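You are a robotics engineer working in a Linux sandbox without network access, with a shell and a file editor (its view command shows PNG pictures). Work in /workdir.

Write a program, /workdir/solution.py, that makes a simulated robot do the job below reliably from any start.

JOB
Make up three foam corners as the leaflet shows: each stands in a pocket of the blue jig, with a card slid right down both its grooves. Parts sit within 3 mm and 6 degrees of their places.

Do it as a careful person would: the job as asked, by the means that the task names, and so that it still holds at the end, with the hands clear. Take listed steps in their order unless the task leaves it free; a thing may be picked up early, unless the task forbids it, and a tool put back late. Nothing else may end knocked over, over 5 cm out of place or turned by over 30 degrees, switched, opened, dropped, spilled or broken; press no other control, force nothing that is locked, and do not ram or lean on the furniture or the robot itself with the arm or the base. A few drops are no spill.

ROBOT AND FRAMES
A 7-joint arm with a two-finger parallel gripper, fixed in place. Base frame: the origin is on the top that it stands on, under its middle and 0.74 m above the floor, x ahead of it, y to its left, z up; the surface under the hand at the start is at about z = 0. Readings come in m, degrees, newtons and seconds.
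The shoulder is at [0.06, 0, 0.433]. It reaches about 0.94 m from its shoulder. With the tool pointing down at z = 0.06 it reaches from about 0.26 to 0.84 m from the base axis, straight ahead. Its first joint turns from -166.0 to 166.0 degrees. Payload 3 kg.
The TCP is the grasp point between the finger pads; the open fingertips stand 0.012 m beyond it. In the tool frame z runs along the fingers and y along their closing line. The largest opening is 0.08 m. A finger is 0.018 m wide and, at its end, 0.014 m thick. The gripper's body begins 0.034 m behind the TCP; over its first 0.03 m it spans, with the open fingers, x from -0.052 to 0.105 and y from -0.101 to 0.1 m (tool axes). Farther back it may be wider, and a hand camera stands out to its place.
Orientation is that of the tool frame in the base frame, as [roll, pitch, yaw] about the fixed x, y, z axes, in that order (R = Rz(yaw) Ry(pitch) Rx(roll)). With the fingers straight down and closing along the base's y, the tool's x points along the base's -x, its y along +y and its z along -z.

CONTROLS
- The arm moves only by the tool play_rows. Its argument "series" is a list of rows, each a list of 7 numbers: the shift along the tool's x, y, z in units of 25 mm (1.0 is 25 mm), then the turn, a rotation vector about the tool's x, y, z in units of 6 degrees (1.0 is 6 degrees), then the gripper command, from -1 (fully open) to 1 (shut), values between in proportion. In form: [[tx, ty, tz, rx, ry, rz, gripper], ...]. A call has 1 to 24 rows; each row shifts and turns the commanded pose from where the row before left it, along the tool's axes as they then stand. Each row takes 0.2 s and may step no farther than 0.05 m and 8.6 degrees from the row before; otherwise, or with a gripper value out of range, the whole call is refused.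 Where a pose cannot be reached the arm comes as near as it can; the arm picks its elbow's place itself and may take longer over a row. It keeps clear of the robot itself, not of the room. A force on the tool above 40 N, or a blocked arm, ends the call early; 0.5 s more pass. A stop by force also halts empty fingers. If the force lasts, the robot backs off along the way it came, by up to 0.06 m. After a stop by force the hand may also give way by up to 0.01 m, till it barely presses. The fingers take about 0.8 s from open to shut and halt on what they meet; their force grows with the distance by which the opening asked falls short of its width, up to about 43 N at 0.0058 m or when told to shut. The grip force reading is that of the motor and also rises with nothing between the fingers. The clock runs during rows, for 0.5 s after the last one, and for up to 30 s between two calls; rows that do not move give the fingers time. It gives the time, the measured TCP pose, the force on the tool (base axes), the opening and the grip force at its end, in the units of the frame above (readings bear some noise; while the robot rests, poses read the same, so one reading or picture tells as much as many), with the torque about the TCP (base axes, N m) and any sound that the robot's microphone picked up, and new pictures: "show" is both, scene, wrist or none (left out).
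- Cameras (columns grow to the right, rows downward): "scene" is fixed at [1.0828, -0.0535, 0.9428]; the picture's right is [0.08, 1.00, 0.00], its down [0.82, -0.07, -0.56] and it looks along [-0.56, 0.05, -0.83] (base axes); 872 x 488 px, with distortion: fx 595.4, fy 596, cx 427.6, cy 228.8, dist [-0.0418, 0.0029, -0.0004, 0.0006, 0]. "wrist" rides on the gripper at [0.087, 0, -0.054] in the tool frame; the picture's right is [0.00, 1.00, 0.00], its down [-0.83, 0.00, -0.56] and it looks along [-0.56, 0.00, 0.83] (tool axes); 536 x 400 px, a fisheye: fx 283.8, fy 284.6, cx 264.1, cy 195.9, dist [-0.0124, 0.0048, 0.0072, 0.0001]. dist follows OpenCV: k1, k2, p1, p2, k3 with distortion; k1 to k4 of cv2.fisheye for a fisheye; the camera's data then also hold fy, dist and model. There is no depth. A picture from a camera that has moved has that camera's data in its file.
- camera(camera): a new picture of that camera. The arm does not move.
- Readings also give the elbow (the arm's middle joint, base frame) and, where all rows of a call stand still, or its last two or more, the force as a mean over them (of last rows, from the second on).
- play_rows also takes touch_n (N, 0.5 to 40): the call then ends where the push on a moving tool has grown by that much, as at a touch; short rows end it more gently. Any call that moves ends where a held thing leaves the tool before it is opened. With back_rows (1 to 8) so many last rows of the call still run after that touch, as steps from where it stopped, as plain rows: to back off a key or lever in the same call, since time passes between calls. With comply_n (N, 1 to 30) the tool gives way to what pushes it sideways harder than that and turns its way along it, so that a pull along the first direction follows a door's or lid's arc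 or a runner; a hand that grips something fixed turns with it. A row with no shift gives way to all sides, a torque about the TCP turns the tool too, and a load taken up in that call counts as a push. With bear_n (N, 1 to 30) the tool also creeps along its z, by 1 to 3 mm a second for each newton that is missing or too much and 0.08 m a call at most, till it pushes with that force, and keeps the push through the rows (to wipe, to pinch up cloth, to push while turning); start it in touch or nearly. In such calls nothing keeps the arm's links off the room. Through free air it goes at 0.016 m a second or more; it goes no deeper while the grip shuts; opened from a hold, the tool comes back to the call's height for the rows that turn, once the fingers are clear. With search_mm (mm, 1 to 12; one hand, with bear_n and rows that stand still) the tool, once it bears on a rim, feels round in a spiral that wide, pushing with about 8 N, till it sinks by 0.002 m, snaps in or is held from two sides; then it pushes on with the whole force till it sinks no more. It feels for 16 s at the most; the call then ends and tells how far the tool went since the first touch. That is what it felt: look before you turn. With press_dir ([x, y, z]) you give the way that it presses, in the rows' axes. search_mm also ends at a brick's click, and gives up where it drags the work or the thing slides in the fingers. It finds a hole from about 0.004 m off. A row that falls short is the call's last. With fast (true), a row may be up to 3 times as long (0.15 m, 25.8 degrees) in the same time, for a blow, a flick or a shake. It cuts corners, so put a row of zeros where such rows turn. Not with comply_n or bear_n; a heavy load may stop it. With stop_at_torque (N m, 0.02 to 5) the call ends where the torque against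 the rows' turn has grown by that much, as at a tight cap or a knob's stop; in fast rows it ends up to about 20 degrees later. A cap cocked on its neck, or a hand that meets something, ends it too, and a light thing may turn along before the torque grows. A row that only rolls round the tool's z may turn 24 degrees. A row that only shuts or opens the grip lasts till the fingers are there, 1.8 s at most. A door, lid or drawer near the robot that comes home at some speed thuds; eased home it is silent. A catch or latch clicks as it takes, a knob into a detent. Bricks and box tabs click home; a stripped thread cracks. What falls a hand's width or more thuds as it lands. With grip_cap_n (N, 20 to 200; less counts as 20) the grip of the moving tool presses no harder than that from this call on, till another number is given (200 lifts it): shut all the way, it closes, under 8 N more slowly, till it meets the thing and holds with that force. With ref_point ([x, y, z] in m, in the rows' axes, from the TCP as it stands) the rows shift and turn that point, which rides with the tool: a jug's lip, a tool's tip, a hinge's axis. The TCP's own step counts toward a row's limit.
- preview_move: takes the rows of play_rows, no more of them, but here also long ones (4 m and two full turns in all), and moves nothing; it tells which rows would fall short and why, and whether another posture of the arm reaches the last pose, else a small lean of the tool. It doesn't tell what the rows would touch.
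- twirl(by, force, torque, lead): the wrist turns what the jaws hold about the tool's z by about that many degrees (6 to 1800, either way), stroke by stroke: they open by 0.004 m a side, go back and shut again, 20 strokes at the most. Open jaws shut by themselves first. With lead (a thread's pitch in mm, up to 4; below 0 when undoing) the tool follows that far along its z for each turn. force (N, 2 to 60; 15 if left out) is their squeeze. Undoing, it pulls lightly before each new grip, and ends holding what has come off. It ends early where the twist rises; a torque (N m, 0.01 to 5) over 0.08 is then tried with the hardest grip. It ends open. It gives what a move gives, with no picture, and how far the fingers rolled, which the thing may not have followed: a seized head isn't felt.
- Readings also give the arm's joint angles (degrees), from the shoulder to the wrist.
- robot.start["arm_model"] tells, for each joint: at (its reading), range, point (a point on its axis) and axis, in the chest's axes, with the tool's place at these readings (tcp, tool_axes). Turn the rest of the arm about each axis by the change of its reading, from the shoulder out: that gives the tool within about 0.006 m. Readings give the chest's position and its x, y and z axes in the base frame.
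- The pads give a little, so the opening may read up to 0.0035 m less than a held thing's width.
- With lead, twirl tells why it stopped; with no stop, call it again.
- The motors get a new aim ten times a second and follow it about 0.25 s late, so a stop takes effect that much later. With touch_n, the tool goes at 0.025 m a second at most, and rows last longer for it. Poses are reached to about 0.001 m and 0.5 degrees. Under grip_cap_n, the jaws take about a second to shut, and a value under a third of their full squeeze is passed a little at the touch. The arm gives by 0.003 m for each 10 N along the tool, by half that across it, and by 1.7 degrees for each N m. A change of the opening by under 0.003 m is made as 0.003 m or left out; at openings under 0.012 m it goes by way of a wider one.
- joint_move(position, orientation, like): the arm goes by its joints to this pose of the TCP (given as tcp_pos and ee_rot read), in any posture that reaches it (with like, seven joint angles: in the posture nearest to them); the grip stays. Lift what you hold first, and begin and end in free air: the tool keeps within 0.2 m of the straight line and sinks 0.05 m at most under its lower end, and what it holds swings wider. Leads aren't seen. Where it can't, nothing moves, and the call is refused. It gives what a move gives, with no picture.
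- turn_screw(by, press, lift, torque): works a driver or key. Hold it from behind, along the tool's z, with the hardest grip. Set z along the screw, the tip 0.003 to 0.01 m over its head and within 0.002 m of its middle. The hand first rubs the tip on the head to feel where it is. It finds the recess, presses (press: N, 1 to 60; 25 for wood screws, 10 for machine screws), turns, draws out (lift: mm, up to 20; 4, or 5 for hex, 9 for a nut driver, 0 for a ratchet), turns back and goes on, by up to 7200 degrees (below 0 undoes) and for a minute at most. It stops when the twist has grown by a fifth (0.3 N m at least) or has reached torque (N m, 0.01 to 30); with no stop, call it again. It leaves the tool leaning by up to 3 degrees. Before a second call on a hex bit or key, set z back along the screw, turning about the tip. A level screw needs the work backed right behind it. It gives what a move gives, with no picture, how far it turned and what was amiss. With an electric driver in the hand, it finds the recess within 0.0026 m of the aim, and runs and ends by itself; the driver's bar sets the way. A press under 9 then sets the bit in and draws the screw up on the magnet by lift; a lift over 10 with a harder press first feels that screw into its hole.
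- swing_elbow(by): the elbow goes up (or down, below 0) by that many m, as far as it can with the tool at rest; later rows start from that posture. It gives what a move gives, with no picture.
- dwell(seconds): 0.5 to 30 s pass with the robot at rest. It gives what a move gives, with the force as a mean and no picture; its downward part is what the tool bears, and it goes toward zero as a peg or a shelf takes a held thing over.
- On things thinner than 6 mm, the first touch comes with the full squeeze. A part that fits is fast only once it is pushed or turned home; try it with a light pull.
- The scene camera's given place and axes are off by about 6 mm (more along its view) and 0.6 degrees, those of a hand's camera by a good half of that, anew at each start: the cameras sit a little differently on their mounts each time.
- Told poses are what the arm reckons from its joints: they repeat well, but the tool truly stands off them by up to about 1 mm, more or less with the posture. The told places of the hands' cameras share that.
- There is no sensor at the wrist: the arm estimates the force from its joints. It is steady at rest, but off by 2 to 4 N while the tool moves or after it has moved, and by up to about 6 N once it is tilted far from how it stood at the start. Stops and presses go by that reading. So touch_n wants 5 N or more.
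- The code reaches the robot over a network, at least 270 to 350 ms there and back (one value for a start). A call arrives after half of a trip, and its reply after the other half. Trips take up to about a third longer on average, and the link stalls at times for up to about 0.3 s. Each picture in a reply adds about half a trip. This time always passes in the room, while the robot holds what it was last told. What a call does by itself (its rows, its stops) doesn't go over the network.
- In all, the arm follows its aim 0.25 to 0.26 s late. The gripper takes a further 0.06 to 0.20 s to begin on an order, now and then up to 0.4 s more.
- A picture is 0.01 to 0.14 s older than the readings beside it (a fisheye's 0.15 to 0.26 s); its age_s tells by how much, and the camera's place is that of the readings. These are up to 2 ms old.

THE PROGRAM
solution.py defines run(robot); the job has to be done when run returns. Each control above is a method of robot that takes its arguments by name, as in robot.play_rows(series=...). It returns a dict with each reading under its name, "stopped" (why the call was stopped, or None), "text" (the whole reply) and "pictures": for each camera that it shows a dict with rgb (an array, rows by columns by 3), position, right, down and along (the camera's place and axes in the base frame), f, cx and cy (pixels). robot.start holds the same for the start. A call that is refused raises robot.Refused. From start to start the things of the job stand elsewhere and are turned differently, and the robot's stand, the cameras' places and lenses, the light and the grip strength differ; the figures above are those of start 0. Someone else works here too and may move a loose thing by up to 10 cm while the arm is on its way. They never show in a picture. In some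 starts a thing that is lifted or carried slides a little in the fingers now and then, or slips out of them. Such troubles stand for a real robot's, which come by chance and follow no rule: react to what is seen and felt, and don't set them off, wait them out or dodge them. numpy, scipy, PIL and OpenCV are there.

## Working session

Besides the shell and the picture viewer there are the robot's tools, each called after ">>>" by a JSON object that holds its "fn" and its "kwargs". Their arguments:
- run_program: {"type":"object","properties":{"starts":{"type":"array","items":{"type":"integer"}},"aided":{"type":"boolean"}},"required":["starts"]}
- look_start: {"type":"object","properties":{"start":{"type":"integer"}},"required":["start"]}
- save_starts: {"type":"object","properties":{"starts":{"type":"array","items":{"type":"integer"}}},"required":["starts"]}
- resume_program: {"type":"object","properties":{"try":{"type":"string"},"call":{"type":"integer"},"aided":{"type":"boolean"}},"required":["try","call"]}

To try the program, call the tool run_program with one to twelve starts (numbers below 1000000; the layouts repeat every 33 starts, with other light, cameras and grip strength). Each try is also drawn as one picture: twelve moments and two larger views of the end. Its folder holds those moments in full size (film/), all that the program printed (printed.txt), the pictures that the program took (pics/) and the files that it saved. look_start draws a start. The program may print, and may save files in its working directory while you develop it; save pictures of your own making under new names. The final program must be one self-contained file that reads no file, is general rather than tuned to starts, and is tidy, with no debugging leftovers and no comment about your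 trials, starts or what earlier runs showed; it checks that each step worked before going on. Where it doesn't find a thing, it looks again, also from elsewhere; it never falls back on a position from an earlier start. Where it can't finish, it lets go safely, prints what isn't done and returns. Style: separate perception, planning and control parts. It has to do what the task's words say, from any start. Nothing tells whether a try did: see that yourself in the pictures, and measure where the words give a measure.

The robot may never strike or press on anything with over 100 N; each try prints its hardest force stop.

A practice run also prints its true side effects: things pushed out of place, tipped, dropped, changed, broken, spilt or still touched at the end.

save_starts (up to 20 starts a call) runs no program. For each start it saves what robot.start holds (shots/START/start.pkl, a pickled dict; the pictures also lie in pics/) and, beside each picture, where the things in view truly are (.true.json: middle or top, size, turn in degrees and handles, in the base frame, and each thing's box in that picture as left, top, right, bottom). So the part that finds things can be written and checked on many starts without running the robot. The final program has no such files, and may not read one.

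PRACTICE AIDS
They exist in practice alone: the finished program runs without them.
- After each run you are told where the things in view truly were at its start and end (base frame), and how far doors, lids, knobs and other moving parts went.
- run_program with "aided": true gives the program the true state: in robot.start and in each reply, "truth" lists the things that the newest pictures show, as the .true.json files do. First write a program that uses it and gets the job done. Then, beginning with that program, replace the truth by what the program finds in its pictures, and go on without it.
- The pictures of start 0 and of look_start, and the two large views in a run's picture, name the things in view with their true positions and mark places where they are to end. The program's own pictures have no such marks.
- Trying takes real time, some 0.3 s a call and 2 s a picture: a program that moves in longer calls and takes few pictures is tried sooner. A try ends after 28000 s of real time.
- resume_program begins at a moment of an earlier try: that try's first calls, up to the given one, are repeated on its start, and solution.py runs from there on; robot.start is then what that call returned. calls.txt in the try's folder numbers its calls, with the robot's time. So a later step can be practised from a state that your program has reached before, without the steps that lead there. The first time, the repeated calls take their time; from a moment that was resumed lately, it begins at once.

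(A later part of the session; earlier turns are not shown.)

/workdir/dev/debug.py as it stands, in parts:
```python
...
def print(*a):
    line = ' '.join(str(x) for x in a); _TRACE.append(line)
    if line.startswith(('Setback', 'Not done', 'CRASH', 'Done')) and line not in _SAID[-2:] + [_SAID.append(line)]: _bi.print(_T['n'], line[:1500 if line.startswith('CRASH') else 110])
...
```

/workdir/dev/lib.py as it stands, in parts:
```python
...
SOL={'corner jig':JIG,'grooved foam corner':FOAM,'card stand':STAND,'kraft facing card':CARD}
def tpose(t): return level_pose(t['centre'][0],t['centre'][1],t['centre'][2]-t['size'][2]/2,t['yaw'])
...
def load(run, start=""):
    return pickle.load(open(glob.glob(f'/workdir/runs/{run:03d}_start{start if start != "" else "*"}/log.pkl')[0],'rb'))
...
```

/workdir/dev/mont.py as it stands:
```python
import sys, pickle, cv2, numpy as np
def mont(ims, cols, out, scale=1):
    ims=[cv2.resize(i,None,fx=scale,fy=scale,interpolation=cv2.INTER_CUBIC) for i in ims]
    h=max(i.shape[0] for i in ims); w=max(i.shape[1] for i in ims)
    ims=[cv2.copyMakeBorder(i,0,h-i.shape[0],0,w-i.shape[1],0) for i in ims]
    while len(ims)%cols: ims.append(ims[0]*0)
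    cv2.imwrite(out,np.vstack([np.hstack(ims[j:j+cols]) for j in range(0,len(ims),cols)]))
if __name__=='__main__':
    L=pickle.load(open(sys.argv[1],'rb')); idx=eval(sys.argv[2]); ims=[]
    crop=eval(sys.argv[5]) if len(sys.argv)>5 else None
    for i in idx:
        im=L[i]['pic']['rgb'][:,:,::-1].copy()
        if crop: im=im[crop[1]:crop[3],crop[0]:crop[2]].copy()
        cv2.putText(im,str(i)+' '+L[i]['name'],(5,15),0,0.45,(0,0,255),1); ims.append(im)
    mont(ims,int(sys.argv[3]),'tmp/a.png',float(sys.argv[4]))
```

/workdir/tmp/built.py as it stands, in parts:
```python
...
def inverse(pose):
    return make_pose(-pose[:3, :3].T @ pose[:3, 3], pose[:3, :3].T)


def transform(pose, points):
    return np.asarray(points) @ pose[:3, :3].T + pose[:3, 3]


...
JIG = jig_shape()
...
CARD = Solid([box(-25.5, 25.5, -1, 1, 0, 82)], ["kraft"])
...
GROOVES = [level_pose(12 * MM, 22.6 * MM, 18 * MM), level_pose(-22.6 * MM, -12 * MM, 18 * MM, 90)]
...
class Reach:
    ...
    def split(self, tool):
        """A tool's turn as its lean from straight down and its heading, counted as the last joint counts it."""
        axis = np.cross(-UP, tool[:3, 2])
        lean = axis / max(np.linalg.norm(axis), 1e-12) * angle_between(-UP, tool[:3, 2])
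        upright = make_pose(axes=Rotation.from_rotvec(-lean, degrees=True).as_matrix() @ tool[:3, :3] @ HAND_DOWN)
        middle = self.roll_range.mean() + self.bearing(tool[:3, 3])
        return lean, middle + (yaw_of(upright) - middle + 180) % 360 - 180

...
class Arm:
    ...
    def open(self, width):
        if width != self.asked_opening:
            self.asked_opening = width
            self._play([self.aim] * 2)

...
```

```bash
cd /workdir; cat dev/debug.py | head -120; ls dev; ls runs/058_start113/pics | head -8; ls runs/058_start113/pics | wc -l
```

```text
# ---- development tracing
import pickle as _pk, time as _tm, traceback as _tb, sys as _sys
np.set_printoptions(precision=1, suppress=True, linewidth=200)
import builtins as _bi
_TRACE = []; _SAID = []
def print(*a):
    line = ' '.join(str(x) for x in a); _TRACE.append(line)
    if line.startswith(('Setback', 'Not done', 'CRASH', 'Done')) and line not in _SAID[-2:] + [_SAID.append(line)]: _bi.print(_T['n'], line[:1500 if line.startswith('CRASH') else 110])
_LOG = []; _T = {'truth': None, 'n': 0, 'time': 0}
_NAMES = {id(JIG): 'corner jig', id(FOAM): 'grooved foam corner', id(STAND): 'card stand', id(CARD): 'kraft facing card'}
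def _pp(p): return '(%.1f %.1f %.1f y%.1f t%.1f)' % (*(p[:3, 3] * 1e3), yaw_of(p), angle_between(p[:3, 2], UP))
def _vs(solid, pose):
    ts = [t for t in (_T['truth'] or []) if t['name'] == _NAMES.get(id(solid))]
    if not ts: return ''
    c = transform(pose, solid.middle); t = min(ts, key=lambda t: np.linalg.norm(c - t['centre']))
    return ' err %s %.1f' % ((c - t['centre']) * 1e3, (yaw_of(pose) - t['yaw'] + 90) % 180 - 90)
class _Robot:
    def __init__(s, r): s.r = r; s.start = r.start; s.Refused = r.Refused
    def __getattr__(s, name):
        def call(**kw):
            rep = getattr(s.r, name)(**kw); _T['n'] += 1; _T['time'] = rep.get('time', _T['time'])
            if rep.get('truth'): _T['truth'] = rep['truth']
            f = _sys._getframe(1); who = []
            while f and len(who) < 4:
                if not f.f_code.co_name.startswith(('_', '<')): who.append(f.f_code.co_name)
                f = f.f_back
            if 'tcp_pos' in rep:
                extra = [l for l in rep['text'].split('\n') if not l.startswith(('time','tcp_pos','ee_rot','ft_f','torque','gripper_w','grasp_f','joint','elbow','chest','stopped','mean force'))]
                print('%d %.0fs %s n%d p%s r%s w%.1f F%s q%s %s %s' % (_T['n'], rep['time'], '<'.join(who[:3]), len(kw.get('series', [])), np.array(rep['tcp_pos']) * 1e3, rep['ee_rot'], rep['gripper_width'] * 1e3,
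                      rep['ft_force'], np.round(rep['joint angles']).astype(int), 'STOP ' + rep['stopped'][:150] if rep['stopped'] else '', ' | '.join(e[:120] for e in extra if e and 'pics/' not in e and 'picture' not in e)))
            else: print(_T['n'], name, rep['text'][:300])
            return rep
        return call
def _wrap_view(name):
    old = getattr(Eyes, name)
    def new(s):
        v = old(s); v.index = len(_LOG)
        _LOG.append(dict(cam=name, name=_sys._getframe(1).f_code.co_name, pic=s.arm.reply['pictures'][name], cast=v.cast, told=v.told, error=(inverse(v.told) @ v.pose) if v.calibrated else None, tool=v.tool, opening=s.arm.opening, truth=_T['truth'], call=_T['n'], fits=[]))
        print('   VIEW', v.index, name); return v
    setattr(Eyes, name, new)
_wrap_view('wrist'); _wrap_view('scene')
_locate, _find, _fhc, _cal, _pg = locate, find_things, fit_held_card, Eyes.calibrate, plan_grasp
_depth = [0]
def _keep(view, solid, pose, merit, guess=None, others=()):
    if hasattr(view, 'index'): _LOG[view.index]['fits'].append(dict(name=_NAMES.get(id(solid)), pose=pose, merit=merit, guess=guess, others=[(_NAMES.get(id(s)), p) for s, p in others]))
def locate(view, solid, guess, doubt, others=(), *a, **k):
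    pose, merit = _locate(view, solid, guess, doubt, others, *a, **k)
    if not _depth[0]:
        st = step_between(guess, pose); _keep(view, solid, pose, merit, guess, others)
        print('   locate', _NAMES.get(id(solid)), _pp(pose), 'merit %.2f' % merit, 'moved', st[:3] * 1e3, st[3:], _vs(solid, pose))
    return pose, merit
def find_things(view, kind, *a, **k):
    _depth[0] += 1; t = _tm.time(); out = _find(view, kind, *a, **k); _depth[0] -= 1
    for p, m in out[:4 if kind is FOAMS else 2]:
        if m > 0.3: print('   find', _NAMES.get(id(kind.solid)), _pp(p), 'merit %.2f' % m, _vs(kind.solid, p), '%.1fs' % (_tm.time() - t)); _keep(view, kind.solid, p, m)
    return out
def fit_held_card(view, card, *a, **k):
    out = _fhc(view, card, *a, **k)
    if out is None: print('   held card None', _vs(CARD, card)); _keep(view, CARD, card, 0, card)
    else: st = step_between(card, out); print('   held card moved', st[:3] * 1e3, st[3:], _vs(CARD, out)); _keep(view, CARD, out, 1, card)
    return out
def _calibrate(s, *a):
    jig = _cal(s, *a); st = step_between(np.eye(4), s.mount_error)
    print('   calibrated', st[:3] * 1e3, np.round(st[3:], 2).tolist(), _pp(jig), _vs(JIG, jig)); return jig
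Eyes.calibrate = _calibrate
def plan_grasp(reach, foam, *a, **k):
    out = _pg(reach, foam, *a, **k); print('   grasp', out and (out.wall, round(out.cost), out.skew, 'spare %.1f' % (reach.spare(foam @ out.tool) * 1e3))); return out
_insp = Scout.inspect
def _inspect(s, pocket):
    o, p = _insp(s, pocket); print('   OFFSET', pocket, o[:3] * 1e3, o[3:], {g: round(float(v) * 1e3) for g, v in p.items()}); return o, p
Scout.inspect = _inspect
_ins = Job.insist
def _insist(s, step, *a):
    def logged(*a):
        try: return step(*a)
        except Trouble as t:
            if 'left the tool' in str(t) or 'hold nothing' in str(t) or 'slipped' in str(t):
                at = s.arm.tool; print('Setback DROP', 'foam' if s.held is FOAM else 'card', (at[:3, 3] * 1e3).round())
            raise
    return _ins(s, logged, *a)
Job.insist = _insist
_fs = find_stray
def find_stray(views, solid, area, things):
    t = _tm.time(); card, merit = _fs(views, solid, area, things)
    odd = [(np.round(np.array(x['centre']) * 1e3).astype(int).tolist(), x['tilt']) for x in _T['truth'] or [] if x['name'] == _NAMES[id(solid)] and (x['tilt'] > 3 if solid is FOAM else 7 < x['tilt'] < 173)]
    if card is None: print('   stray None', len(views), odd)
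    else:
        for v in views[-3:]: _keep(v, solid, card, merit)
        _c = transform(card, solid.middle) * 1e3; _e = min([np.linalg.norm(_c - o[0]) for o in odd], default=-1)
        print('Done', 'card' if solid is CARD else 'foam', 'v%d/%d %.2f' % (len(views), views[-1].index, merit), _c.round(), 't%.0f n%.0f' % (tilt_of(card), np.degrees(np.arccos(abs(card[2, 1])))), '' if 0 <= _e < 4 else odd)
    return card, merit
_pn = plan_nudge
def plan_nudge(reach, card, futile, edge, things, most):
    t = _tm.time(); out = _pn(reach, card, futile, edge, things, most)
    _LOG[-1]['plan'] = (card, list(futile), dict(edge.__dict__), [(_NAMES.get(id(s)), p) for s, p in things])
    print('Done', out and 'nudge%.0f L%.0f %s > %s %.0f' % (out[1] * 1e3, lean_of(out[0][0]), (out[0][0][:3, 3] * 1e3).round(), (out[0][-1][:2, 3] * 1e3).round(), apart(out[0][0], out[0][-1])[1]), '%.0fs' % (_tm.time() - t)); return out
_sc0 = Job.scoop_card
def _scoop(s, card, way, held):
    if abs(held[2, 2]) < .3: print('Done SIDE')
    print('Done scoop lean %.0f slant %.0f' % (lean_of(way[-1]), angle_between(held[:3, 2], -UP))); return _sc0(s, card, way, held)
Job.scoop_card = _scoop
_run = run
def run(robot):
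    try: _run(_Robot(robot))
    except Exception: print('CRASH', _tb.format_exc())
    _pk.dump(_LOG, open('log.pkl', 'wb')); open('trace.txt', 'w').write('\n'.join(_TRACE) + '\n')
_mr = Job.make_room
def _mr2(s, card):
    out = _mr(s, card); print('Done make_room', out, (s.world.stand[:2, 3] * 1e3).round()); return out
Job.make_room = _mr2
base.py
build.sh
colours.py
debug.py
ed10.py
ed11.py
ed17.py
ed18.py
ed19.py
ed20.py
ed21.py
ed22.py
ed23.py
ev.sh
exp1.py
exp10.py
exp11.py
exp12.py
exp2.py
exp3.py
exp4.py
exp5.py
exp6.py
exp7.py
exp7b.py
exp8.py
exp9.py
fitgeo.py
geo.py
inject.py
lib.py
lint.py
loop.sh
measure.py
mont.py
plinth.py
plinth2.py
rd.py
reach.py
show.py
slides.py
strips.py
sub.py
t1.py
t18.py
t2.py
t3.py
t4.py
t5.py
t6.py
tcard.py
tcard2.py
tcase.py
tedge.py
telbow.py
tfind.py
tflat.py
theld.py
theld2.py
tkraft.py
tkraft2.py
tleaf.py
tleaf2.py
tloop.py
tlow.py
tmap.py
tnip.py
tnudge.py
topen.py
tp.py
tpale.py
tpale2.py
tplan.py
tproud.py
tr.sh
tscoop.py
tscoop2.py
tseq.py
tstray.py
ttip.py
ttumble.py
twhite.py
wb.py
000_scene.json
000_scene.png
000_wrist.json
000_wrist.png
001_scene.json
001_scene.png
005_wrist.json
005_wrist.png
122
```

```bash
cd /workdir; cat src/b_view.py
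```

```text
# ======================================================================================
# Perception
# ======================================================================================

# ---- Pictures ------------------------------------------------------------------------

def ramp(values, low, high):
    """0 up to the low bound, 1 from the high bound on, and in proportion between."""
    return np.clip((values - low) / (high - low), 0, 1)


def colour_cast(rgb):
    """The camera's tint: the logarithms of red, green and blue over green, where things are about grey."""
    levels = np.log(np.asarray(rgb, np.float32)[::3, ::3].reshape(-1, 3) + 4)
    tints = (levels - levels[:, 1:2])[(levels[:, 1] > np.log(50)) & (levels.max(axis=1) < np.log(250))]
    grey = (np.abs(tints[:, 0] - tints[:, 2] - 0.08) < 0.25) & (np.abs(tints.sum(axis=1) + 0.04) < 0.13)
    return np.median(tints[grey], axis=0) if grey.sum() > 20 else np.zeros(3, np.float32)


def camera_pose(picture):
    axes = np.array([picture["right"], picture["down"], picture["along"]], float).T
    return make_pose(picture["position"], Rotation.from_matrix(axes).as_matrix())


class View:
    """One picture with its camera: where that is told to be, and where it is with its mount's error."""

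    def __init__(self, picture, cast, told, mount_error=None, tool=None, opening=0.0):
        self.cast, self.told, self.calibrated = cast, told, mount_error is not None
        self.pose = told @ mount_error if self.calibrated else told
        self.focal = np.array([picture["f"], picture.get("fy", picture["f"])])
        self.centre = np.array([picture["cx"], picture["cy"]])
        self.dist = np.r_[picture.get("dist", []), np.zeros(5)]
        self.fisheye = picture.get("model") == "fisheye"
        self.image = cv2.GaussianBlur(np.asarray(picture["rgb"], np.float32), (0, 0), 0.7)
        self.tool = tool
        self.hand = [] if tool is None else hand_parts(tool, opening)
        self._colours = self._edge_maps = None

    @property
    def eye(self):
        return self.pose[:3, 3]

    def project(self, points, pose=None):
        """Pixels of points, for the camera's own pose or another."""
        pose = self.pose if pose is None else pose
        local = (points - pose[:3, 3]) @ pose[:3, :3]
        flat, depth, k = local[..., :2], local[..., 2], self.dist
        if self.fisheye:
            radius = np.linalg.norm(flat, axis=-1) + 1e-12
            angle = np.minimum(np.arctan2(radius, depth), 1.5)
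            a2 = angle ** 2
            flat = flat * (angle * (1 + a2 * (k[0] + a2 * (k[1] + a2 * (k[2] + a2 * k[3])))) / radius)[..., None]
        else:
            x, y = np.moveaxis(np.clip(flat / np.maximum(depth, 1e-6)[..., None], -1.3, 1.3), -1, 0)
            r2 = x * x + y * y
            scale = 1 + r2 * (k[0] + r2 * (k[1] + r2 * k[4]))
            flat = np.stack([x * scale + 2 * k[2] * x * y + k[3] * (r2 + 2 * x * x),
                             y * scale + 2 * k[3] * x * y + k[2] * (r2 + 2 * y * y)], axis=-1)
        return flat * self.focal + self.centre

    def frames(self, pixels, border=5):
        """Which pixels lie within the picture."""
        size = np.array(self.image.shape[1::-1])
        inside = np.all((pixels > border) & (pixels < size - 1 - border), axis=-1)
        if self.fisheye:
            inside &= np.linalg.norm(pixels - self.centre, axis=-1) < 1.05 * self.focal[0]
        return inside

    def sees(self, points, others=()):
        """Which points are in the picture and hidden neither by the hand nor by the other things."""
        seen = self.frames(self.project(points))
        for things, margin in ((self.hand, 2 * MM), (others, 0.3 * MM)):
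            for solid, pose in things:
                back = inverse(pose)
                seen[seen] = ~solid.hides(transform(back, points[seen]), transform(back, self.eye), margin)
        return seen

    @staticmethod
    def sample(image, pixels, method=cv2.INTER_LINEAR):
        """An image's values at pixels that needn't be whole numbers."""
        grid = np.atleast_2d(pixels[..., 0]).astype(np.float32), np.atleast_2d(pixels[..., 1]).astype(np.float32)
        if not grid[0].size:
            return np.zeros(pixels.shape[:-1] + image.shape[2:], np.float32)
        return cv2.remap(image, *grid, method).reshape(pixels.shape[:-1] + image.shape[2:])

    def colour(self, name):
        """A map, from 0 to 1, of how much each pixel looks like that material."""
        if self._colours is None:
            red, green, blue = np.moveaxis(np.log(self.image + 4) - self.cast, -1, 0)
            warmth, greenness = red - blue, green - red
            wood = ramp(warmth, 0.1, 0.22) * ramp(-greenness, -0.05, 0.0)
            beyond_wood = warmth - np.interp(green, np.log([80, 135, 210]), [0.68, 0.6, 0.46]).astype(np.float32)
            white = (ramp(-np.abs(warmth + 0.04), -0.28, -0.18) * ramp(-greenness, -0.13, -0.07)
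                     * ramp(green, np.log(30), np.log(55)))
            short_of_wood = np.interp(green, np.log([110, 155, 185, 210]), [0.32, 0.25, 0.19, 0.11]) - warmth
            pale = ramp(short_of_wood, -0.03, 0.03) * ramp(-greenness, -0.1, -0.05) * ramp(warmth, -0.45, -0.3)
            self._colours = {"white": white, "pale": pale.astype(np.float32), "wood": wood,
                             "kraft": wood * ramp(beyond_wood, -0.05, 0.05),
                             "dull kraft": wood * ramp(warmth, 0.15, 0.45),
                             "blue": ramp(blue - green, 0.12, 0.24) * ramp(-warmth, 0.25, 0.4),
                             "table": ramp(greenness, 0.06, 0.11) * ramp(green - blue, -0.08, -0.02)}
        return self._colours[name]

    def edge_maps(self):
        """For eight directions, how clearly each pixel lies on an edge that crosses that direction."""
        if self._edge_maps is None:
            dx, dy = (cv2.Sobel(self.image, cv2.CV_32F, *order, scale=1 / 8) for order in ((1, 0), (0, 1)))
            maps = []
            for angle in np.arange(8) * np.pi / 8:
                c, s = float(np.cos(angle)), float(np.sin(angle))
                across, along = np.linalg.norm(c * dx + s * dy, axis=2), np.linalg.norm(c * dy - s * dx, axis=2)
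                strength = np.maximum(across - 1.2 * along - 0.7, 0)
                maps.append(cv2.GaussianBlur(strength / (strength + 6), (0, 0), 1.0))
            self._edge_maps = np.array(maps)
        return self._edge_maps

    def nearest_edges(self, pixels, normals, span):
        """Offset along the normal, and strength, of the likeliest edge within the span of each pixel."""
        steps = np.arange(-span - 1, span + 1.01, 0.5)
        line = pixels[:, None] + steps[:, None] * normals[:, None]
        sideways = (normals[:, ::-1] * [-1, 1])[:, None]
        profile = sum(self.sample(self.image, line + k * sideways, cv2.INTER_CUBIC) for k in (-1.2, 0, 1.2)) / 3
        slope = np.linalg.norm(profile[:, 2:] - profile[:, :-2], axis=2)
        before, at, after = slope[:, :-2], slope[:, 1:-1], slope[:, 2:]
        merit = np.where((at >= before) & (at > after), np.sqrt(at) * np.exp(-(steps[2:-2] / span) ** 2), 0)
        best = np.arange(len(pixels)), merit.argmax(axis=1)
        bend = np.minimum(before[best] - 2 * at[best] + after[best], -1e-6)
        offsets = steps[2:-2][best[1]] + np.clip(0.25 * (before[best] - after[best]) / bend, -0.5, 0.5)
        return offsets, np.where(merit[best] > 0, at[best], 0)


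# ---- Fitting a shape to a picture ----------------------------------------------------

CLEAR, CERTAIN, SURE, LIKELY, POSSIBLE = 0.82, 0.78, 0.68, 0.55, 0.35  # grades of likeness


def visible_edges(view, solid, pose, others=()):
    """Edge points of a thing that the view shows (in the thing's frame), their pixels and normals."""
    eye = transform(inverse(pose), view.eye)
    facing = np.einsum("nij,nj->ni", solid.edge_faces, unit(eye - solid.edge_points)) > 0
    keep = facing.sum(axis=1) == 1 if solid is CARD else facing.any(axis=1)
    keep[keep] = ~solid.hides(solid.edge_points[keep], eye)
    keep[keep] = view.sees(transform(pose, solid.edge_points[keep]), others)
    points = solid.edge_points[keep]
    pixels = view.project(transform(pose, points))
    tangents = view.project(transform(pose, points + MM * solid.edge_ways[keep])) - pixels
    scale = view.focal[0] * MM / np.linalg.norm(points - eye, axis=1)
    long = np.linalg.norm(tangents, axis=1) > 0.2 * scale
    return points[long], pixels[long], unit(tangents[long])[:, ::-1] * [-1, 1]


def edge_support(view, solid, pose, others=()):
    """The share of a thing's visible edges that the picture bears out, and how many points that rests on."""
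    _, pixels, normals = visible_edges(view, solid, pose, others)
    offsets, strengths = view.nearest_edges(pixels, normals, 2.0)
    return np.sum((np.abs(offsets) < 1.0) & (strengths > 3)) / max(len(pixels), 1), len(pixels)


def colour_support(view, solid, pose, others=()):
    """The share of a thing's visible faces that have the right colour, and how many points that rests on.

    Of foam only the upper faces count, since its sides take on the tint of what is near.
    """
    eye = transform(inverse(pose), view.eye)
    keep = np.sum(solid.skin_normals * unit(eye - solid.skin), axis=1) > 0.15
    if solid is FOAM:
        keep &= solid.skin_normals @ pose[2, :3] > 0.5
    keep[keep] = ~solid.hides(solid.skin[keep], eye)
    keep[keep] = view.sees(transform(pose, solid.skin[keep]), others)
    pixels, names = view.project(transform(pose, solid.skin[keep])), solid.skin_colours[keep]
    total = sum(view.sample(view.colour(name), pixels[names == name]).sum() for name in set(names))
    return total / max(len(names), 1), len(names)


def fit_edges(views, solid, guess, doubt, others=(), spans=(4, 3, 2, 2), mount_doubt=None, prior=None):
    """Fit a thing's pose, and if asked the camera's mount error, to the edges in some views.

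    The doubt is how far the pose may lie from the prior (or the guess): six figures, in the thing's axes.
    """
    prior = guess if prior is None else prior
    doubts = np.r_[doubt, [] if mount_doubt is None else mount_doubt]
    mount = step_between(views[0].told, views[0].pose)
    values = np.r_[step_between(prior, guess), [] if mount_doubt is None else mount] / doubts

    def unpack(scaled):
        full = scaled * doubts
        return prior @ step_pose(full[:6]), step_pose(full[6:] if len(full) > 6 else mount)

    for span in spans:
        pose, error = unpack(values)
        matches = []
        for view in views:
            if mount_doubt is not None:
                view.pose = view.told @ error
            points, pixels, normals = visible_edges(view, solid, pose, others)
            offsets, strengths = view.nearest_edges(pixels, normals, span)
            weights = ramp(strengths, 2, 14)
            matches.append((view, points, pixels + offsets[:, None] * normals, normals, weights))

        def misses(scaled):
            pose, error = unpack(scaled)
            return np.concatenate([
                ((view.project(transform(pose, points), view.pose if mount_doubt is None else view.told @ error)
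                  - targets) * normals).sum(axis=1) for view, points, targets, normals, _ in matches])

        trust = np.concatenate([match[4] for match in matches])
        base = misses(values)
        slopes = np.array([(misses(values + 1e-3 * e) - base) / 1e-3 for e in np.eye(len(values))]).T
        change = np.zeros(len(values))
        for _ in range(6):
            weights = 0.3 * trust / (1 + ((base + slopes @ change) / (span / 4)) ** 2)
            change = -np.linalg.solve((slopes.T * weights) @ slopes + np.eye(len(values)),
                                      slopes.T @ (weights * base) + values)
        values = values + change
    return unpack(values)


def search_nearby(view, solid, guess, ranges, others=(), pivot=np.eye(4), count=3):
    """The best few poses on a grid round a guess. Ranges: {axis of the pivot frame, 0 to 5: (extent, step)}."""
    points, _, normals = visible_edges(view, solid, guess, others)
    if len(points) < 10:
        return [guess]
    every = max(1, len(points) // 200)
    points = transform(inverse(pivot), points[::every])
    bins = np.round(np.arctan2(normals[::every, 1], normals[::every, 0]) * 8 / np.pi).astype(int) % 8
    ticks = [np.arange(-round(e / s), round(e / s) + 1) * s for e, s in (ranges.get(i, (0, 1)) for i in range(6))]
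    steps = np.array(list(itertools.product(*ticks)), float)
    maps, scores = view.edge_maps(), []
    for part in np.array_split(steps, len(steps) // 500 + 1):
        turned = Rotation.from_rotvec(part[:, 3:], degrees=True).as_matrix() @ points.T
        pixels = view.project(transform(guess @ pivot, turned.transpose(0, 2, 1) + part[:, None, :3]))
        columns, rows = (np.clip(np.round(pixels[..., i]).astype(int), 0, maps.shape[2 - i] - 1) for i in (0, 1))
        scores.append(maps[bins, rows, columns].mean(axis=1))
    scores, grain = np.concatenate(scores), np.array([ranges.get(i, (0, 1))[1] for i in range(6)])
    best = []
    while len(best) < count and scores.max() > 0:
        step = steps[scores.argmax()]
        best.append(guess @ pivot @ step_pose(step) @ inverse(pivot))
        scores[np.all(np.abs(steps - step) < 2.5 * grain, axis=1)] = 0
    return best or [guess]


def doubts(across, height, lean, yaw):
    """Six figures of doubt about a pose, from millimetres and degrees."""
    return np.array([across * MM, across * MM, height * MM, lean, lean, yaw])


def slide_ranges(across, yaw, step=1.5):
    """Ranges of a search in which a thing slides and turns on the table, from millimetres and degrees."""
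    return {0: (across * MM, step * MM), 1: (across * MM, step * MM), 5: (yaw, step * 1.3)}


def likeness(view, solid, pose, others=()):
    """From 0 to 1: how well the picture shows that thing at that pose."""
    edges, count = edge_support(view, solid, pose, others)
    colours = colour_support(view, solid, pose, others)[0]
    return edges * ramp(colours, 0.3, 0.7) * ramp(count / len(solid.edge_points), 0.03, 0.14)


def locate(view, solid, guess, doubt, others=(), ranges=None, pivot=np.eye(4)):
    """A thing's pose near a guess, and its likeness there."""
    starts = [guess] + (search_nearby(view, solid, guess, ranges, others, pivot) if ranges else [])
    fits = [fit_edges([view], solid, start, doubt, others, prior=guess)[0] for start in starts]
    merits = [likeness(view, solid, pose, others) for pose in fits]
    best = int(np.argmax(merits)) if max(merits) > merits[0] + 0.05 else 0
    return fits[best], merits[best]


def locate_by_stages(view, solid, guess, stages, clear, others=(), pivot=np.eye(4)):
    """Locate a thing in ever wider searches, each (doubt, ranges), till it shows clearly."""
    best = guess, 0.0
    for stage, (doubt, ranges) in enumerate(stages):
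        pose, merit = locate(view, solid, guess, doubt, others, ranges, pivot)
        if stage == 0 or merit > max(best[1] + 0.05, LIKELY):
            best = pose, merit
        if best[1] > clear:
            break
    return best


def fit_mount(views, sightings):
    """The jig's pose and the error of the camera's mount, from views of the jig from several sides."""
    mount_doubt, jig_doubt = doubts(5, 8, 0.5, 0.5), doubts(20, 0.3, 0.1, 5)
    level = levelled(sightings[0])

    def misses(values):
        error, jig = step_pose(values[:6] * mount_doubt), level @ step_pose(values[6:] * jig_doubt)
        return np.concatenate([step_between(jig, view.told @ error @ inverse(view.pose) @ seen)
                               / doubts(0.7, 1, 0.5, 0.3) for view, seen in zip(views, sightings)] + [values])

    values = least_squares(misses, np.zeros(12), loss="soft_l1").x
    for view in views:
        view.pose = view.told @ step_pose(values[:6] * mount_doubt)
    guess = level @ step_pose(values[6:] * jig_doubt)
    return fit_edges(views, JIG, guess, jig_doubt, mount_doubt=mount_doubt, prior=level)
```

```bash
cd /workdir; cat > tmp/t4.py <<'EOF'
exec(open('/workdir/dev/lib.py').read())
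E = {}; J = []; ims = []
for d in sorted(glob.glob('/workdir/runs/05[4-7]_start*/log.pkl')):
    L = pickle.load(open(d, 'rb'))
    for e in L:
        if not e['truth'] or e['cam'] != 'wrist': continue
        for f in e['fits']:
            if f['merit'] < 0.6 or f['name'] not in ('grooved foam corner', 'corner jig'): continue
            S = SOL[f['name']]; c = transform(f['pose'], S.middle)
            ts = [t for t in e['truth'] if t['name'] == f['name']]
            if not ts: continue
            t = min(ts, key=lambda t: np.linalg.norm(c - t['centre']))
            if np.linalg.norm(c - t['centre']) < 0.005 and (S is JIG or abs(t['centre'][2] - 0.064) < 0.001):
                E.setdefault((f['name'], e['name']), []).append((c - t['centre']) @ f['pose'][:3, :3] * 1e3)
for k, a in E.items():
    a = np.array(a); print(k, len(a), a.mean(0), a.std(0))
EOF
python3 tmp/t4.py; cat dev/show.py; cat dev/fitgeo.py | head -60
```

```text
('corner jig', 'look_at') 224 [-0.22  0.4  -0.43] [0.75 0.83 0.51]
('corner jig', 'survey') 41 [-0.01  0.74  0.13] [2.09 2.16 1.9 ]
('corner jig', 'look_with_load') 110 [-0.14  0.05 -0.22] [0.48 0.73 0.25]
('grooved foam corner', 'look_with_load') 195 [-0.08  0.07 -0.29] [0.66 0.7  0.3 ]
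('grooved foam corner', 'look_at') 300 [-0.18  0.08 -0.43] [0.53 0.71 0.23]
('grooved foam corner', 'grip_corner') 3 [ 0.39 -0.79  0.01] [0.17 0.32 0.1 ]
# show.py run[_start] "[views]" cols scale "(crop)" [nofit]
exec(open('/workdir/dev/lib.py').read())
a=sys.argv[1].split('_')
L=load(int(a[0]),*a[1:]); idx=eval(sys.argv[2]); sc=float(sys.argv[4]); crop=eval(sys.argv[5]) if len(sys.argv)>5 else None
ims=[draw(lview(L[i]),[] if len(sys.argv)>6 else lfits(L[i]),sc,crop,f"{i} {L[i]['name']}") for i in idx]
mont(ims,int(sys.argv[3]),'/workdir/tmp/a.png')
import sys; sys.path.insert(0,'dev')
from geo import *; from mont import mont
L=pickle.load(open('runs/004_start0/log.pkl','rb'))
def foam(q):
    W,H,T,F,Hl,g,t,s,l,c1,c2,d,g2=[q[k] for k in 'W H T F Hl g t s l c1 c2 d g2'.split()]
    half=[box(0,W,0,T,0,H),box(W-s,W,T,T+g,F,Hl),box(W-l,W,T+g,T+g+t,F,Hl)]
    prs=half+[(p[:,::-1],a,b) for p,a,b in half]+[box(T,T+c1,T,T+c1,F,Hl),box(T+g2,T+c2,T+g2,T+c2,F,Hl),(np.array([[0,0],[W,0],[W,d],[d,W],[0,W]]),0,F)]
    return [ccw((np.c_[p[:,0]-W/2,W/2-p[:,1]]*1e-3,a*1e-3,b*1e-3)) for p,a,b in prs]
fq=dict(W=90,H=100,T=20,F=18,Hl=90,g=5,t=5,s=6,l=14,c1=10,c2=16,d=30,g2=5)
def jig(q):
    prs=[box(-q['L']/2,q['L']/2,-q['B']/2,q['B']/2,0,q['P'])]
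    for k in(-1,0,1):
        x=k*q['pitch']
        prs.append(box(x+q['ax']-q['t'],x+q['ax'],q['ay0'],q['ay1'],q['P'],q['H']))
        prs.append(box(x+q['bx0'],x+q['bx1'],q['by'],q['by']+q['t'],q['P'],q['H']))
        u=np.array([1,1])/2**.5; n=np.array([1,-1])/2**.5; c=np.array([x,0])+n*q['dn']+u*q['du']
        prs.append((np.array([c-u*q['dl']/2,c+u*q['dl']/2,c+u*q['dl']/2+n*q['dt'],c-u*q['dl']/2+n*q['dt']]),q['P'],q['dH']))
    return [ccw((p*1e-3,a*1e-3,b*1e-3)) for p,a,b in prs]
jq=dict(L=345,B=120,P=10,H=30,pitch=112.5,t=8,ax=-46,ay0=-44,ay1=44,bx0=-45,bx1=45,by=46,dn=26,du=0,dl=60,dt=8,dH=25)
objs=[dict(f=foam,q=fq,v=np.array([0.627,-0.308,0.006,np.radians(-119),0,0]),views=range(9,18),step=.002),
      dict(f=jig,q=jq,v=np.array([0.474,-0.057,0,np.radians(8),0,0]),views=range(1,5),step=.003)]
imgs={i:cv2.GaussianBlur(L[i]['pic']['rgb'].astype(np.float32),(0,0),.6) for i in range(18)}
cal=np.zeros(9); dps=np.zeros((18,3))
def unpack(x):
    cal=x[:9]*np.r_[[1e-3]*6,1e-3,1,1]; dps=x[9:63].reshape(18,3)*1e-3; k=63; out=[]
    for o in objs:
        v=o['v'].copy(); v[:4]=x[k:k+4]*1e-3; k+=4
        out.append((v,dict(zip(o['q'],x[k:k+len(o['q'])])))); k+=len(o['q'])
    return cal,dps,out
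x=np.r_[np.zeros(63),*[np.r_[o['v'][:4]*1e3,list(o['q'].values())] for o in objs]]; x0=x.copy()
sig=np.r_[[3]*3,[6]*3,5,1,1,[.3]*54,*[np.r_[.5,.5,.3,10,[5]*len(o['q'])] for o in objs]]
x[:6]=[-2.18,4.33,10.92,-3.62,-3.17,-13.42]
sig1=sig.copy()
for it,rng in enumerate((4,4,3,3,3,2.5,2.5,2,2,1.5,1.5,1.5)):
    sig=sig1.copy()
    if it<2: sig[sig==5]=.1
    cal,dps,out=unpack(x); M=[]; vis={}
    for oi,(o,(v,q)) in enumerate(zip(objs,out)):
        prs=o['f'](q); I,T=samples(prs,o['step']); E=edges(prs); R,t=pose(v)
        P=E[I,0]+(E[I,1]-E[I,0])*T[:,None]; D=E[I,1]-E[I,0]; D/=np.linalg.norm(D,axis=1)[:,None]
        for i in o['views']:
            pic=L[i]['pic']; uv,c=project(pic,P@R.T+t,cal,dps[i]); u2,_=project(pic,(P+D*1e-4)@R.T+t,cal,dps[i])
            tg=u2-uv; n=np.c_[-tg[:,1],tg[:,0]]/np.linalg.norm(tg,axis=1)[:,None]
            k=~hidden(prs,P,R.T@(c-t))&(uv[:,0]>10)&(uv[:,0]<526)&(uv[:,1]>10)&((uv[:,1]<262)|((abs(uv[:,0]-264)<95)&(uv[:,1]<330)))
            off,g=measure(imgs[i],uv[k],n[k],rng); ok=g>5
            M.append((oi,i,I[k][ok],T[k][ok],(uv[k]+off[:,None]*n[k])[ok],n[k][ok],np.minimum(g[ok]/20,1))); vis[i]=uv[k]
    def res(x):
        cal,dps,out=unpack(x); Es=[edges(o['f'](q)) for o,(v,q) in zip(objs,out)]; r=[]
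        for oi,i,I,T,m,n,w in M:
            E=Es[oi]; R,t=pose(out[oi][0]); P=E[I,0]+(E[I,1]-E[I,0])*T[:,None]
            r.append(((project(L[i]['pic'],P@R.T+t,cal,dps[i])[0]-m)*n).sum(1)*w)
        r=np.concatenate(r); s=rng/4
        return np.r_[np.sign(r)*np.sqrt(np.log1p((r/s)**2))*s,(x-x0)/sig]
    s=least_squares(res,x,max_nfev=6,diff_step=None); x=s.x
    print(it,len(s.fun),np.median(abs(s.fun)))
cal,dps,out=unpack(x); print(np.round(x[:9],2)); print(np.round(dps*1e3,2)[[1,2,3,4,*range(9,18)]].T)
for v,q in out: print(np.round(v[:3]*1e3,1),np.degrees(v[3]),{k:round(float(a),2) for k,a in q.items()})
pickle.dump((cal,dps,out),open('tmp/geo.pkl','wb'))
ims=[]
for i in (9,12,2,4):
```

```bash
cd /workdir; cat > tmp/t5.py <<'EOF'
exec(open('/workdir/dev/lib.py').read())
A = {}
for d in sorted(glob.glob('/workdir/runs/05[3-7]_start*/log.pkl')):
    L = pickle.load(open(d, 'rb'))
    for e in L:
        if not e['truth'] or e['cam'] != 'wrist': continue
        foams = [tpose(t) for t in e['truth'] if t['name'] == 'grooved foam corner' and abs(t['centre'][2] - 0.064) < 0.001]
        for t in e['truth']:
            if t['name'] != 'kraft facing card': continue
            for F in foams:
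                for g, G in enumerate(GROOVES):
                    o = (transform(inverse(F @ G), t['centre']) - CARD.middle) * 1e3
                    if abs(o[0]) < 6 and abs(o[1]) < 5:
                        key = 'in' if abs(o[2]) < 2 else 'low' if 84 < o[2] < 95 else 'high' if 100 < o[2] < 115 else None
                        if key: A.setdefault((key, g), []).append([*o, min(t['tilt'], 180 - t['tilt'])])
for k in sorted(A):
    a = np.array(A[k]); print(k, len(a), a.mean(0), a.std(0), np.unique(a[:, 3], return_counts=True) if k[0] == 'in' else '')
L = load(57, 10)
print([(i, e['name']) for i, e in enumerate(L)][:40])
EOF
python3 tmp/t5.py
```

```text
('high', 0) 52 [  0.04  -1.8  107.87   0.04] [1.64 0.75 0.68 0.19] 
('high', 1) 43 [  0.18  -1.65 107.7    0.09] [1.52 0.82 0.76 0.29] 
('in', 0) 3647 [-1.37  1.08 -0.    0.01] [0.62 0.48 0.   0.09] (array([0., 1.]), array([3617,   30]))
('in', 1) 2842 [ 1.2   0.94 -0.    0.  ] [0.68 0.49 0.   0.06] (array([0., 1.]), array([2830,   12]))
('low', 0) 51 [ 0.1  -1.95 88.9   0.12] [0.69 0.73 0.8  0.32] 
('low', 1) 48 [ 0.13 -2.09 89.    0.04] [0.84 0.58 0.84 0.2 ] 
[(0, 'survey'), (1, 'look_at'), (2, 'survey'), (3, 'survey'), (4, 'survey'), (5, 'survey'), (6, 'look_at'), (7, 'look_at'), (8, 'grip_corner'), (9, 'look_with_load'), (10, 'look_with_load'), (11, 'look_with_load'), (12, 'look_with_load'), (13, 'look_at'), (14, 'pick_card'), (15, 'look_at'), (16, 'look_at'), (17, 'look_at'), (18, 'look_at'), (19, 'look_at'), (20, 'look_at'), (21, 'look_at'), (22, 'look_at'), (23, 'look_at'), (24, 'look_at'), (25, 'look_at'), (26, 'look_at'), (27, 'look_at'), (28, 'look_at'), (29, 'look_at'), (30, 'look_at'), (31, 'look_at'), (32, 'look_at'), (33, 'look_at'), (34, 'return_card'), (35, 'pick_card'), (36, 'look_with_load'), (37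, 'look_with_load'), (38, 'look_at'), (39, 'pick_card')]
```

```bash
cd /workdir; cat > tmp/t6.py <<'EOF'
import glob, re, numpy as np
np.set_printoptions(precision=2, suppress=True, linewidth=170)
by = {0: [], 1: [], 2: []}; last = []; steps = {1: [], 2: []}; cent = 0; runs = 0
for f in sorted(glob.glob('/workdir/runs/05[0-7]_start*/trace.txt')):
    fin = {}; prev = {}; runs += 1
    txt = open(f).read(); cent += len(re.findall(r'take<grip_corner<centre_corner|pinch<take<grip_corner', txt)) * 0
    for m in re.finditer(r'OFFSET (\d) \[([^\]]*)\] \[([^\]]*)\] (\{.*\})', txt):
        p = int(m[1]); o = np.array(m[2].split(), float)[:2]; n = m[4].count(':')
        if p not in prev or prev[p][1] != n: by[n].append(o)
        if p in prev and prev[p][1] == n - 1: steps[n].append(o - prev[p][0])
        prev[p] = (o, n)
        if n == 2: fin[p] = o
    last += fin.values()
for n, a in by.items():
    a = np.array(a); r = np.linalg.norm(a, axis=1); print(n, len(a), a.mean(0), a.std(0), '>1.5: %.2f  >1.7: %.2f >2: %.2f' % ((r > 1.5).mean(), (r > 1.7).mean(), (r > 2).mean()))
for n, a in steps.items(): a = np.array(a); print('step', n, a.mean(0), a.std(0))
r = np.linalg.norm(last, axis=1); print(runs, len(r), np.percentile(r, [50, 75, 90, 97, 100]))
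EOF
python3 tmp/t6.py; python3 dev/show.py 57_10 "[37,38]" 2 2 None nofit
```

```text
0 101 [ 0.19 -0.26] [0.59 0.44] >1.5: 0.02  >1.7: 0.00 >2: 0.00
1 97 [ 0.18 -0.64] [0.62 0.61] >1.5: 0.14  >1.7: 0.03 >2: 0.00
2 91 [ 0.21 -0.68] [0.69 0.64] >1.5: 0.21  >1.7: 0.10 >2: 0.04
step 1 [-0.02 -0.36] [0.57 0.49]
step 2 [ 0.03 -0.05] [0.51 0.53]
34 90 [0.98 1.22 1.66 1.79 1.9 ]
```

View /workdir/tmp/a.png

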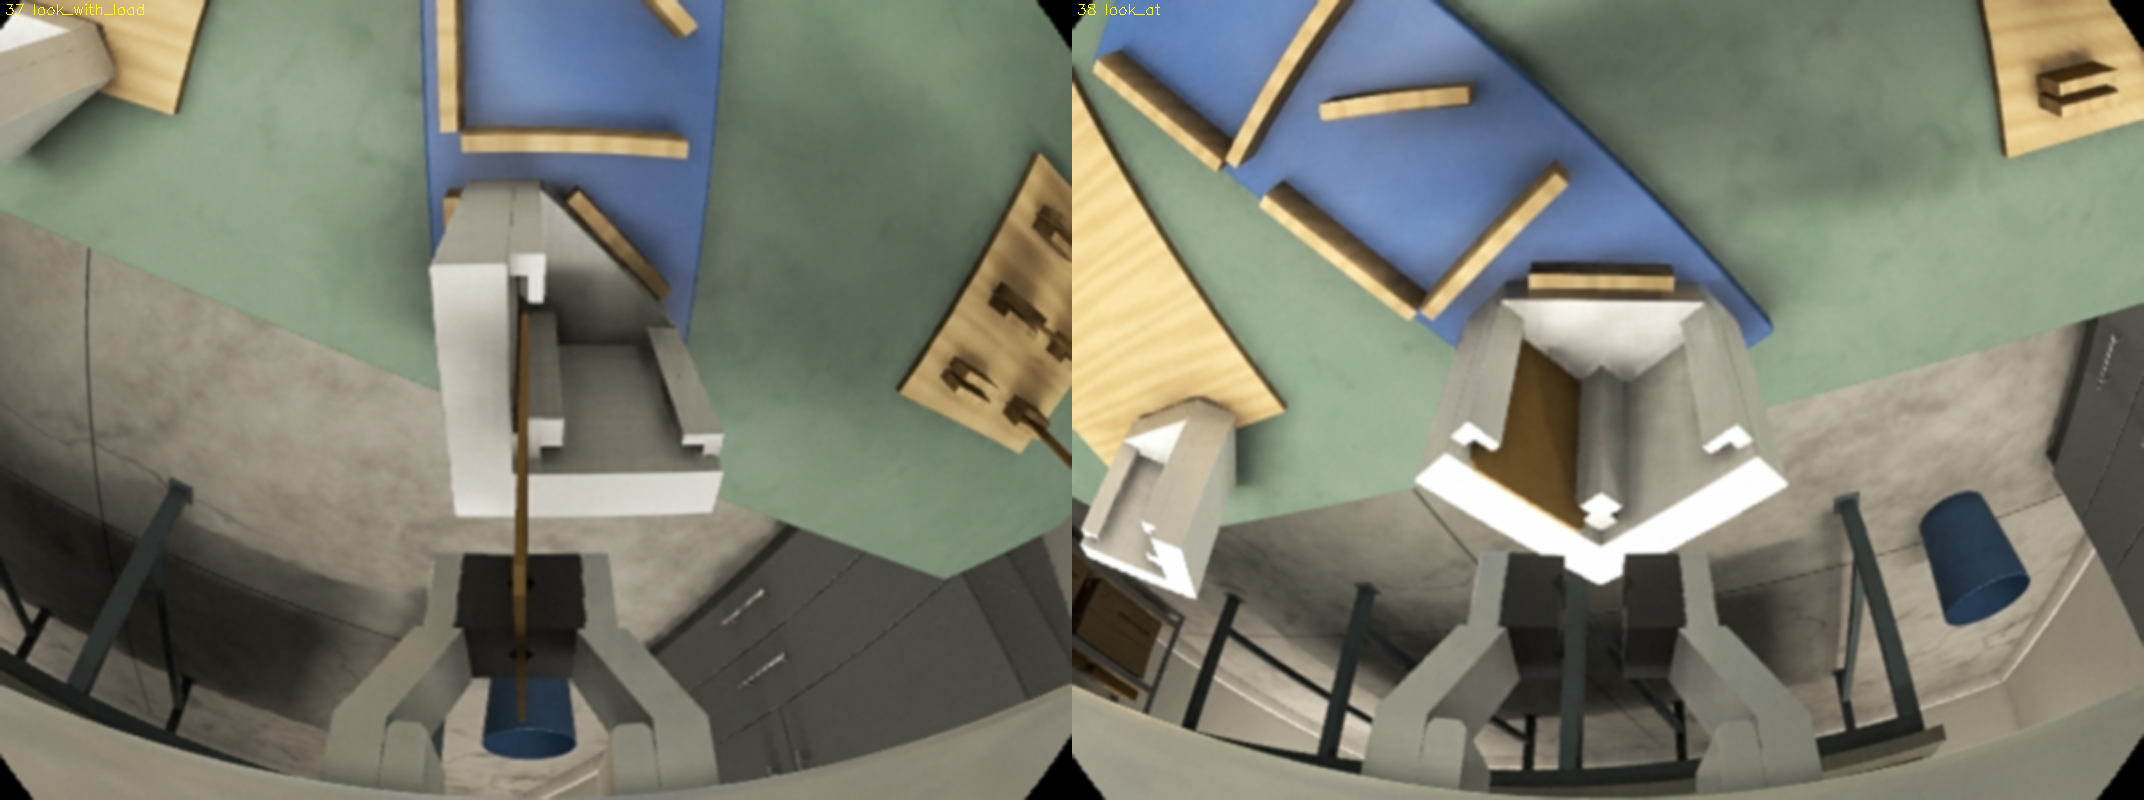

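```bash
cd /workdir; cp solution.py tmp/final_058.py; dev/build.sh; cat src/e_control.py
```

```text
3015 solution.py

# ======================================================================================
# Control
# ======================================================================================

ROW_SHIFT, ROW_TURN, ROWS_A_CALL, FULL_OPENING = 25 * MM, 6.0, 24, 80 * MM
FOAM_SQUEEZE, CARD_SQUEEZE, TOUCH = 25, 200, 8  # newtons; 200 leaves the grip without a cap


class Arm:
    """Moves the tool through poses and keeps the newest readings."""

    def __init__(self, robot, reach, obstacles):
        self.robot, self.reach, self.obstacles = robot, reach, obstacles
        self._read(robot.start)
        self.aim, self.asked_opening = self.tool, self.opening

    def _read(self, reply):
        self.reply, self.opening = reply, reply["gripper_width"]
        self.tool = make_pose(reply["tcp_pos"], Rotation.from_euler("xyz", reply["ee_rot"], degrees=True).as_matrix())

    def _call(self, control, **arguments):
        try:
            return control(**arguments)
        except self.robot.Refused as refusal:
            raise Trouble(f"the robot refused a call ({refusal})") from None

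    def _rows(self, poses):
        grip = float(np.clip(1 - 2 * self.asked_opening / FULL_OPENING, -1, 1))
        return [[*(step[:3] / ROW_SHIFT).tolist(), *(step[3:] / ROW_TURN).tolist(), grip]
                for step in map(step_between, [self.aim] + poses, poses)]

    def _play(self, poses, **options):
        """Play rows through the poses; gives why that ended early, or None."""
        for first in range(0, len(poses), ROWS_A_CALL):
            part = poses[first:first + ROWS_A_CALL]
            self._read(self._call(self.robot.play_rows, series=self._rows(part), **options))
            distance, angle = apart(part[-1], self.tool)
            if self.reply["stopped"] or distance > 12 * MM or angle > 4 or "out of reach" in self.reply["text"]:
                self.aim = self.tool
                return self.reply["stopped"] or "the arm fell short"
            self.aim = part[-1] @ step_pose(0.3 * step_between(part[-1], self.tool))
        return None

    def move(self, *goals, stride=40 * MM):
        """Go through the poses on straight lines, with a short halt at each."""
        poses = []
        for start, goal in zip((self.aim,) + goals, goals):
            distance, angle = apart(start, goal)
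            if distance > 0.05 * MM or angle > 0.05:
                poses += poses[-1:] + self.reach.path(start, goal, stride)
        stop = self._play(poses)
        if stop:
            raise Trouble(stop)

    def travel(self, goal, height=TRAVEL_HEIGHT):
        """Up to a height that clears the things, across, and down to the goal."""
        above, over = plan_crossing(self.reach, self.aim, goal, height, self.obstacles)
        if self.reach.radius(self.aim) < INNER_RADIUS or self._wound():
            self.move(above)
            self.raise_elbow()
            if self._wound():
                self.straighten()
            above = self.aim
        self.move(above, over, goal)
        self.raise_elbow()

    def feel(self, goal, stride=4 * MM, touch=TOUCH):
        """Creep to a pose; gives how far short of it something stops the tool twice over."""
        short = np.inf
        while True:
            start = self.aim
            stop = self._play(self.reach.path(start, goal, stride), touch_n=touch)
            before, short = short, apart(self.tool, goal)[0]
            if not stop or short < 1.5 * MM or before - short < 2 * MM:
                return short
            self._play([shifted(self.aim, 3 * MM * unit(start[:3, 3] - goal[:3, 3]))])

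    def slide(self, way):
        """Creep along a way at the present height, till it ends or something resists."""
        self._play([at_height(pose, self.aim[2, 3]) for pose in way], touch_n=1.5 * TOUCH)

    def reaches(self, goal):
        """Whether the arm could travel to a pose."""
        over = self.reach.kept_out(at_height(goal, TRAVEL_HEIGHT))
        rows = self._rows(self.reach.path(self.aim, over, 0.2, 30) + [goal])
        return "would fall short" not in self._call(self.robot.preview_move, series=rows)["text"]

    def _wound(self):
        """Whether the upper arm or the forearm has rolled far round, as they do near the robot's body."""
        _, _, upper_arm, _, forearm = self.reply["joint angles"][:5]
        return abs(upper_arm) > 60 or abs(forearm) > 90

    def raise_elbow(self):
        """Swing the elbow back up where it has sunk to one side."""
        _, shoulder, upper_arm = self.reply["joint angles"][:3]
        if abs(upper_arm) > 20 and abs(shoulder) > 5:
            self._read(self._call(self.robot.swing_elbow, by=0.3))

    def straighten(self):
        """Go by the joints to the plain posture, high over the table."""
        pose = self.reach.upright_place(self.aim)
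        with contextlib.suppress(Trouble):
            self.move(pose)
        with contextlib.suppress(Trouble):
            self.raise_elbow()
        angles = Rotation.from_matrix(pose[:3, :3]).as_euler("xyz", degrees=True)
        with contextlib.suppress(self.robot.Refused):
            self._read(self.robot.joint_move(position=pose[:3, 3].tolist(), orientation=angles.tolist(),
                                             like=self.reach.plain_posture(pose).tolist()))
        self.aim = self.tool

    def open(self, width):
        if width != self.asked_opening:
            self.asked_opening = width
            self._play([self.aim] * 2)

    def pinch(self, force):
        self.asked_opening = 0.0
        self._play([self.aim] * 2, grip_cap_n=force)

    def picture(self, camera):
        self._play([self.aim], show=camera)
        return self.reply["pictures"][camera]


class Eyes:
    """Takes pictures and knows how the hand's camera sits."""

    def __init__(self, arm, start):
        wrist, scene = start["pictures"]["wrist"], start["pictures"]["scene"]
        self.arm = arm
        self.mount, self.mount_error = inverse(arm.tool) @ camera_pose(wrist), None
        rows, columns = wrist["rgb"].shape[:2]
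        self.wrist_cast = colour_cast(wrist["rgb"][int(0.92 * rows):, columns // 3:2 * columns // 3])
        self.scene_cast = colour_cast(scene["rgb"])

    def wrist(self):
        picture = self.arm.picture("wrist")
        tool = make_pose(self.arm.tool[:3, 3], camera_pose(picture)[:3, :3] @ self.mount[:3, :3].T)
        return View(picture, self.wrist_cast, tool @ self.mount, self.mount_error, tool, self.arm.opening)

    def scene(self):
        picture = self.arm.picture("scene")
        return View(picture, self.scene_cast, camera_pose(picture), tool=self.arm.tool, opening=self.arm.opening)

    def calibrate(self, views, sightings):
        """Learn the mount's error from views of the jig from several sides; gives the jig's pose."""
        jig, self.mount_error = fit_mount(views, sightings)
        return jig
```

>>> {"fn": "run_program", "kwargs": {"starts": [121], "aided": true}}

```text
start 121: the program ran to its end; ended at 660 s after 321 calls; force stops 0; side effects: none; picture: runs/059_start121/film.png
truly, at the start (base frame, m): corner jig middle [0.433, 0.37, 0.015], turned 77.0 degrees; grooved foam corner middle [0.846, 0.331, 0.056], turned -170.0 degrees; kraft facing card middle [0.217, 0.394, 0.047], turned 180.0 degrees; kraft facing card middle [0.217, 0.335, 0.047], turned 180.0 degrees; grooved foam corner middle [0.72, 0.32, 0.056], turned -82.0 degrees; kraft facing card middle [0.217, 0.284, 0.047], turned 180.0 degrees; kraft facing card middle [0.133, 0.39, 0.047], turned 180.0 degrees; grooved foam corner middle [0.77, 0.45, 0.056], turned 99.0 degrees; kraft facing card middle [0.133, 0.335, 0.047], turned 180.0 degrees; kraft facing card middle [0.133, 0.28, 0.047], turned 180.0 degrees; card stand middle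 [0.175, 0.337, 0.012], turned 180.0 degrees
truly, at the end (base frame, m): corner jig middle [0.433, 0.37, 0.015], turned 77.0 degrees; grooved foam corner middle [0.461, 0.483, 0.064], turned 77.0 degrees; kraft facing card middle [0.392, 0.278, 0.073], turned 78.0 degrees; kraft facing card middle [0.416, 0.389, 0.073], turned 77.0 degrees; grooved foam corner middle [0.412, 0.263, 0.064], turned 77.0 degrees; kraft facing card middle [0.441, 0.499, 0.073], turned 77.0 degrees; kraft facing card middle [0.418, 0.237, 0.073], turned 167.0 degrees; grooved foam corner middle [0.436, 0.373, 0.064], turned 77.0 degrees; kraft facing card middle [0.442, 0.347, 0.073], turned 168.0 degrees; kraft facing card middle [0.466, 0.457, 0.073], turned 167.0 degrees; card stand middle [0.174, 0.338, 0.012], turned 180.0 degrees
30 Setback DROP foam [642. 325. 169.]
30 Setback: stopped in row 5: the held thing left the tool; the commanded pose is now the measured one.
39 Done foam v3/13 0.89 [638. 340.  55.] t4 n87 
68 Setback DROP card [217. 393. 104.]
68 Setback: stopped in row 3: the held thing left the tool; the commanded pose is now the measured one.
81 Done card v3/24 0.83 [217. 393.  45.] t0 n90 []
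321 Done: three corners are made up.
```

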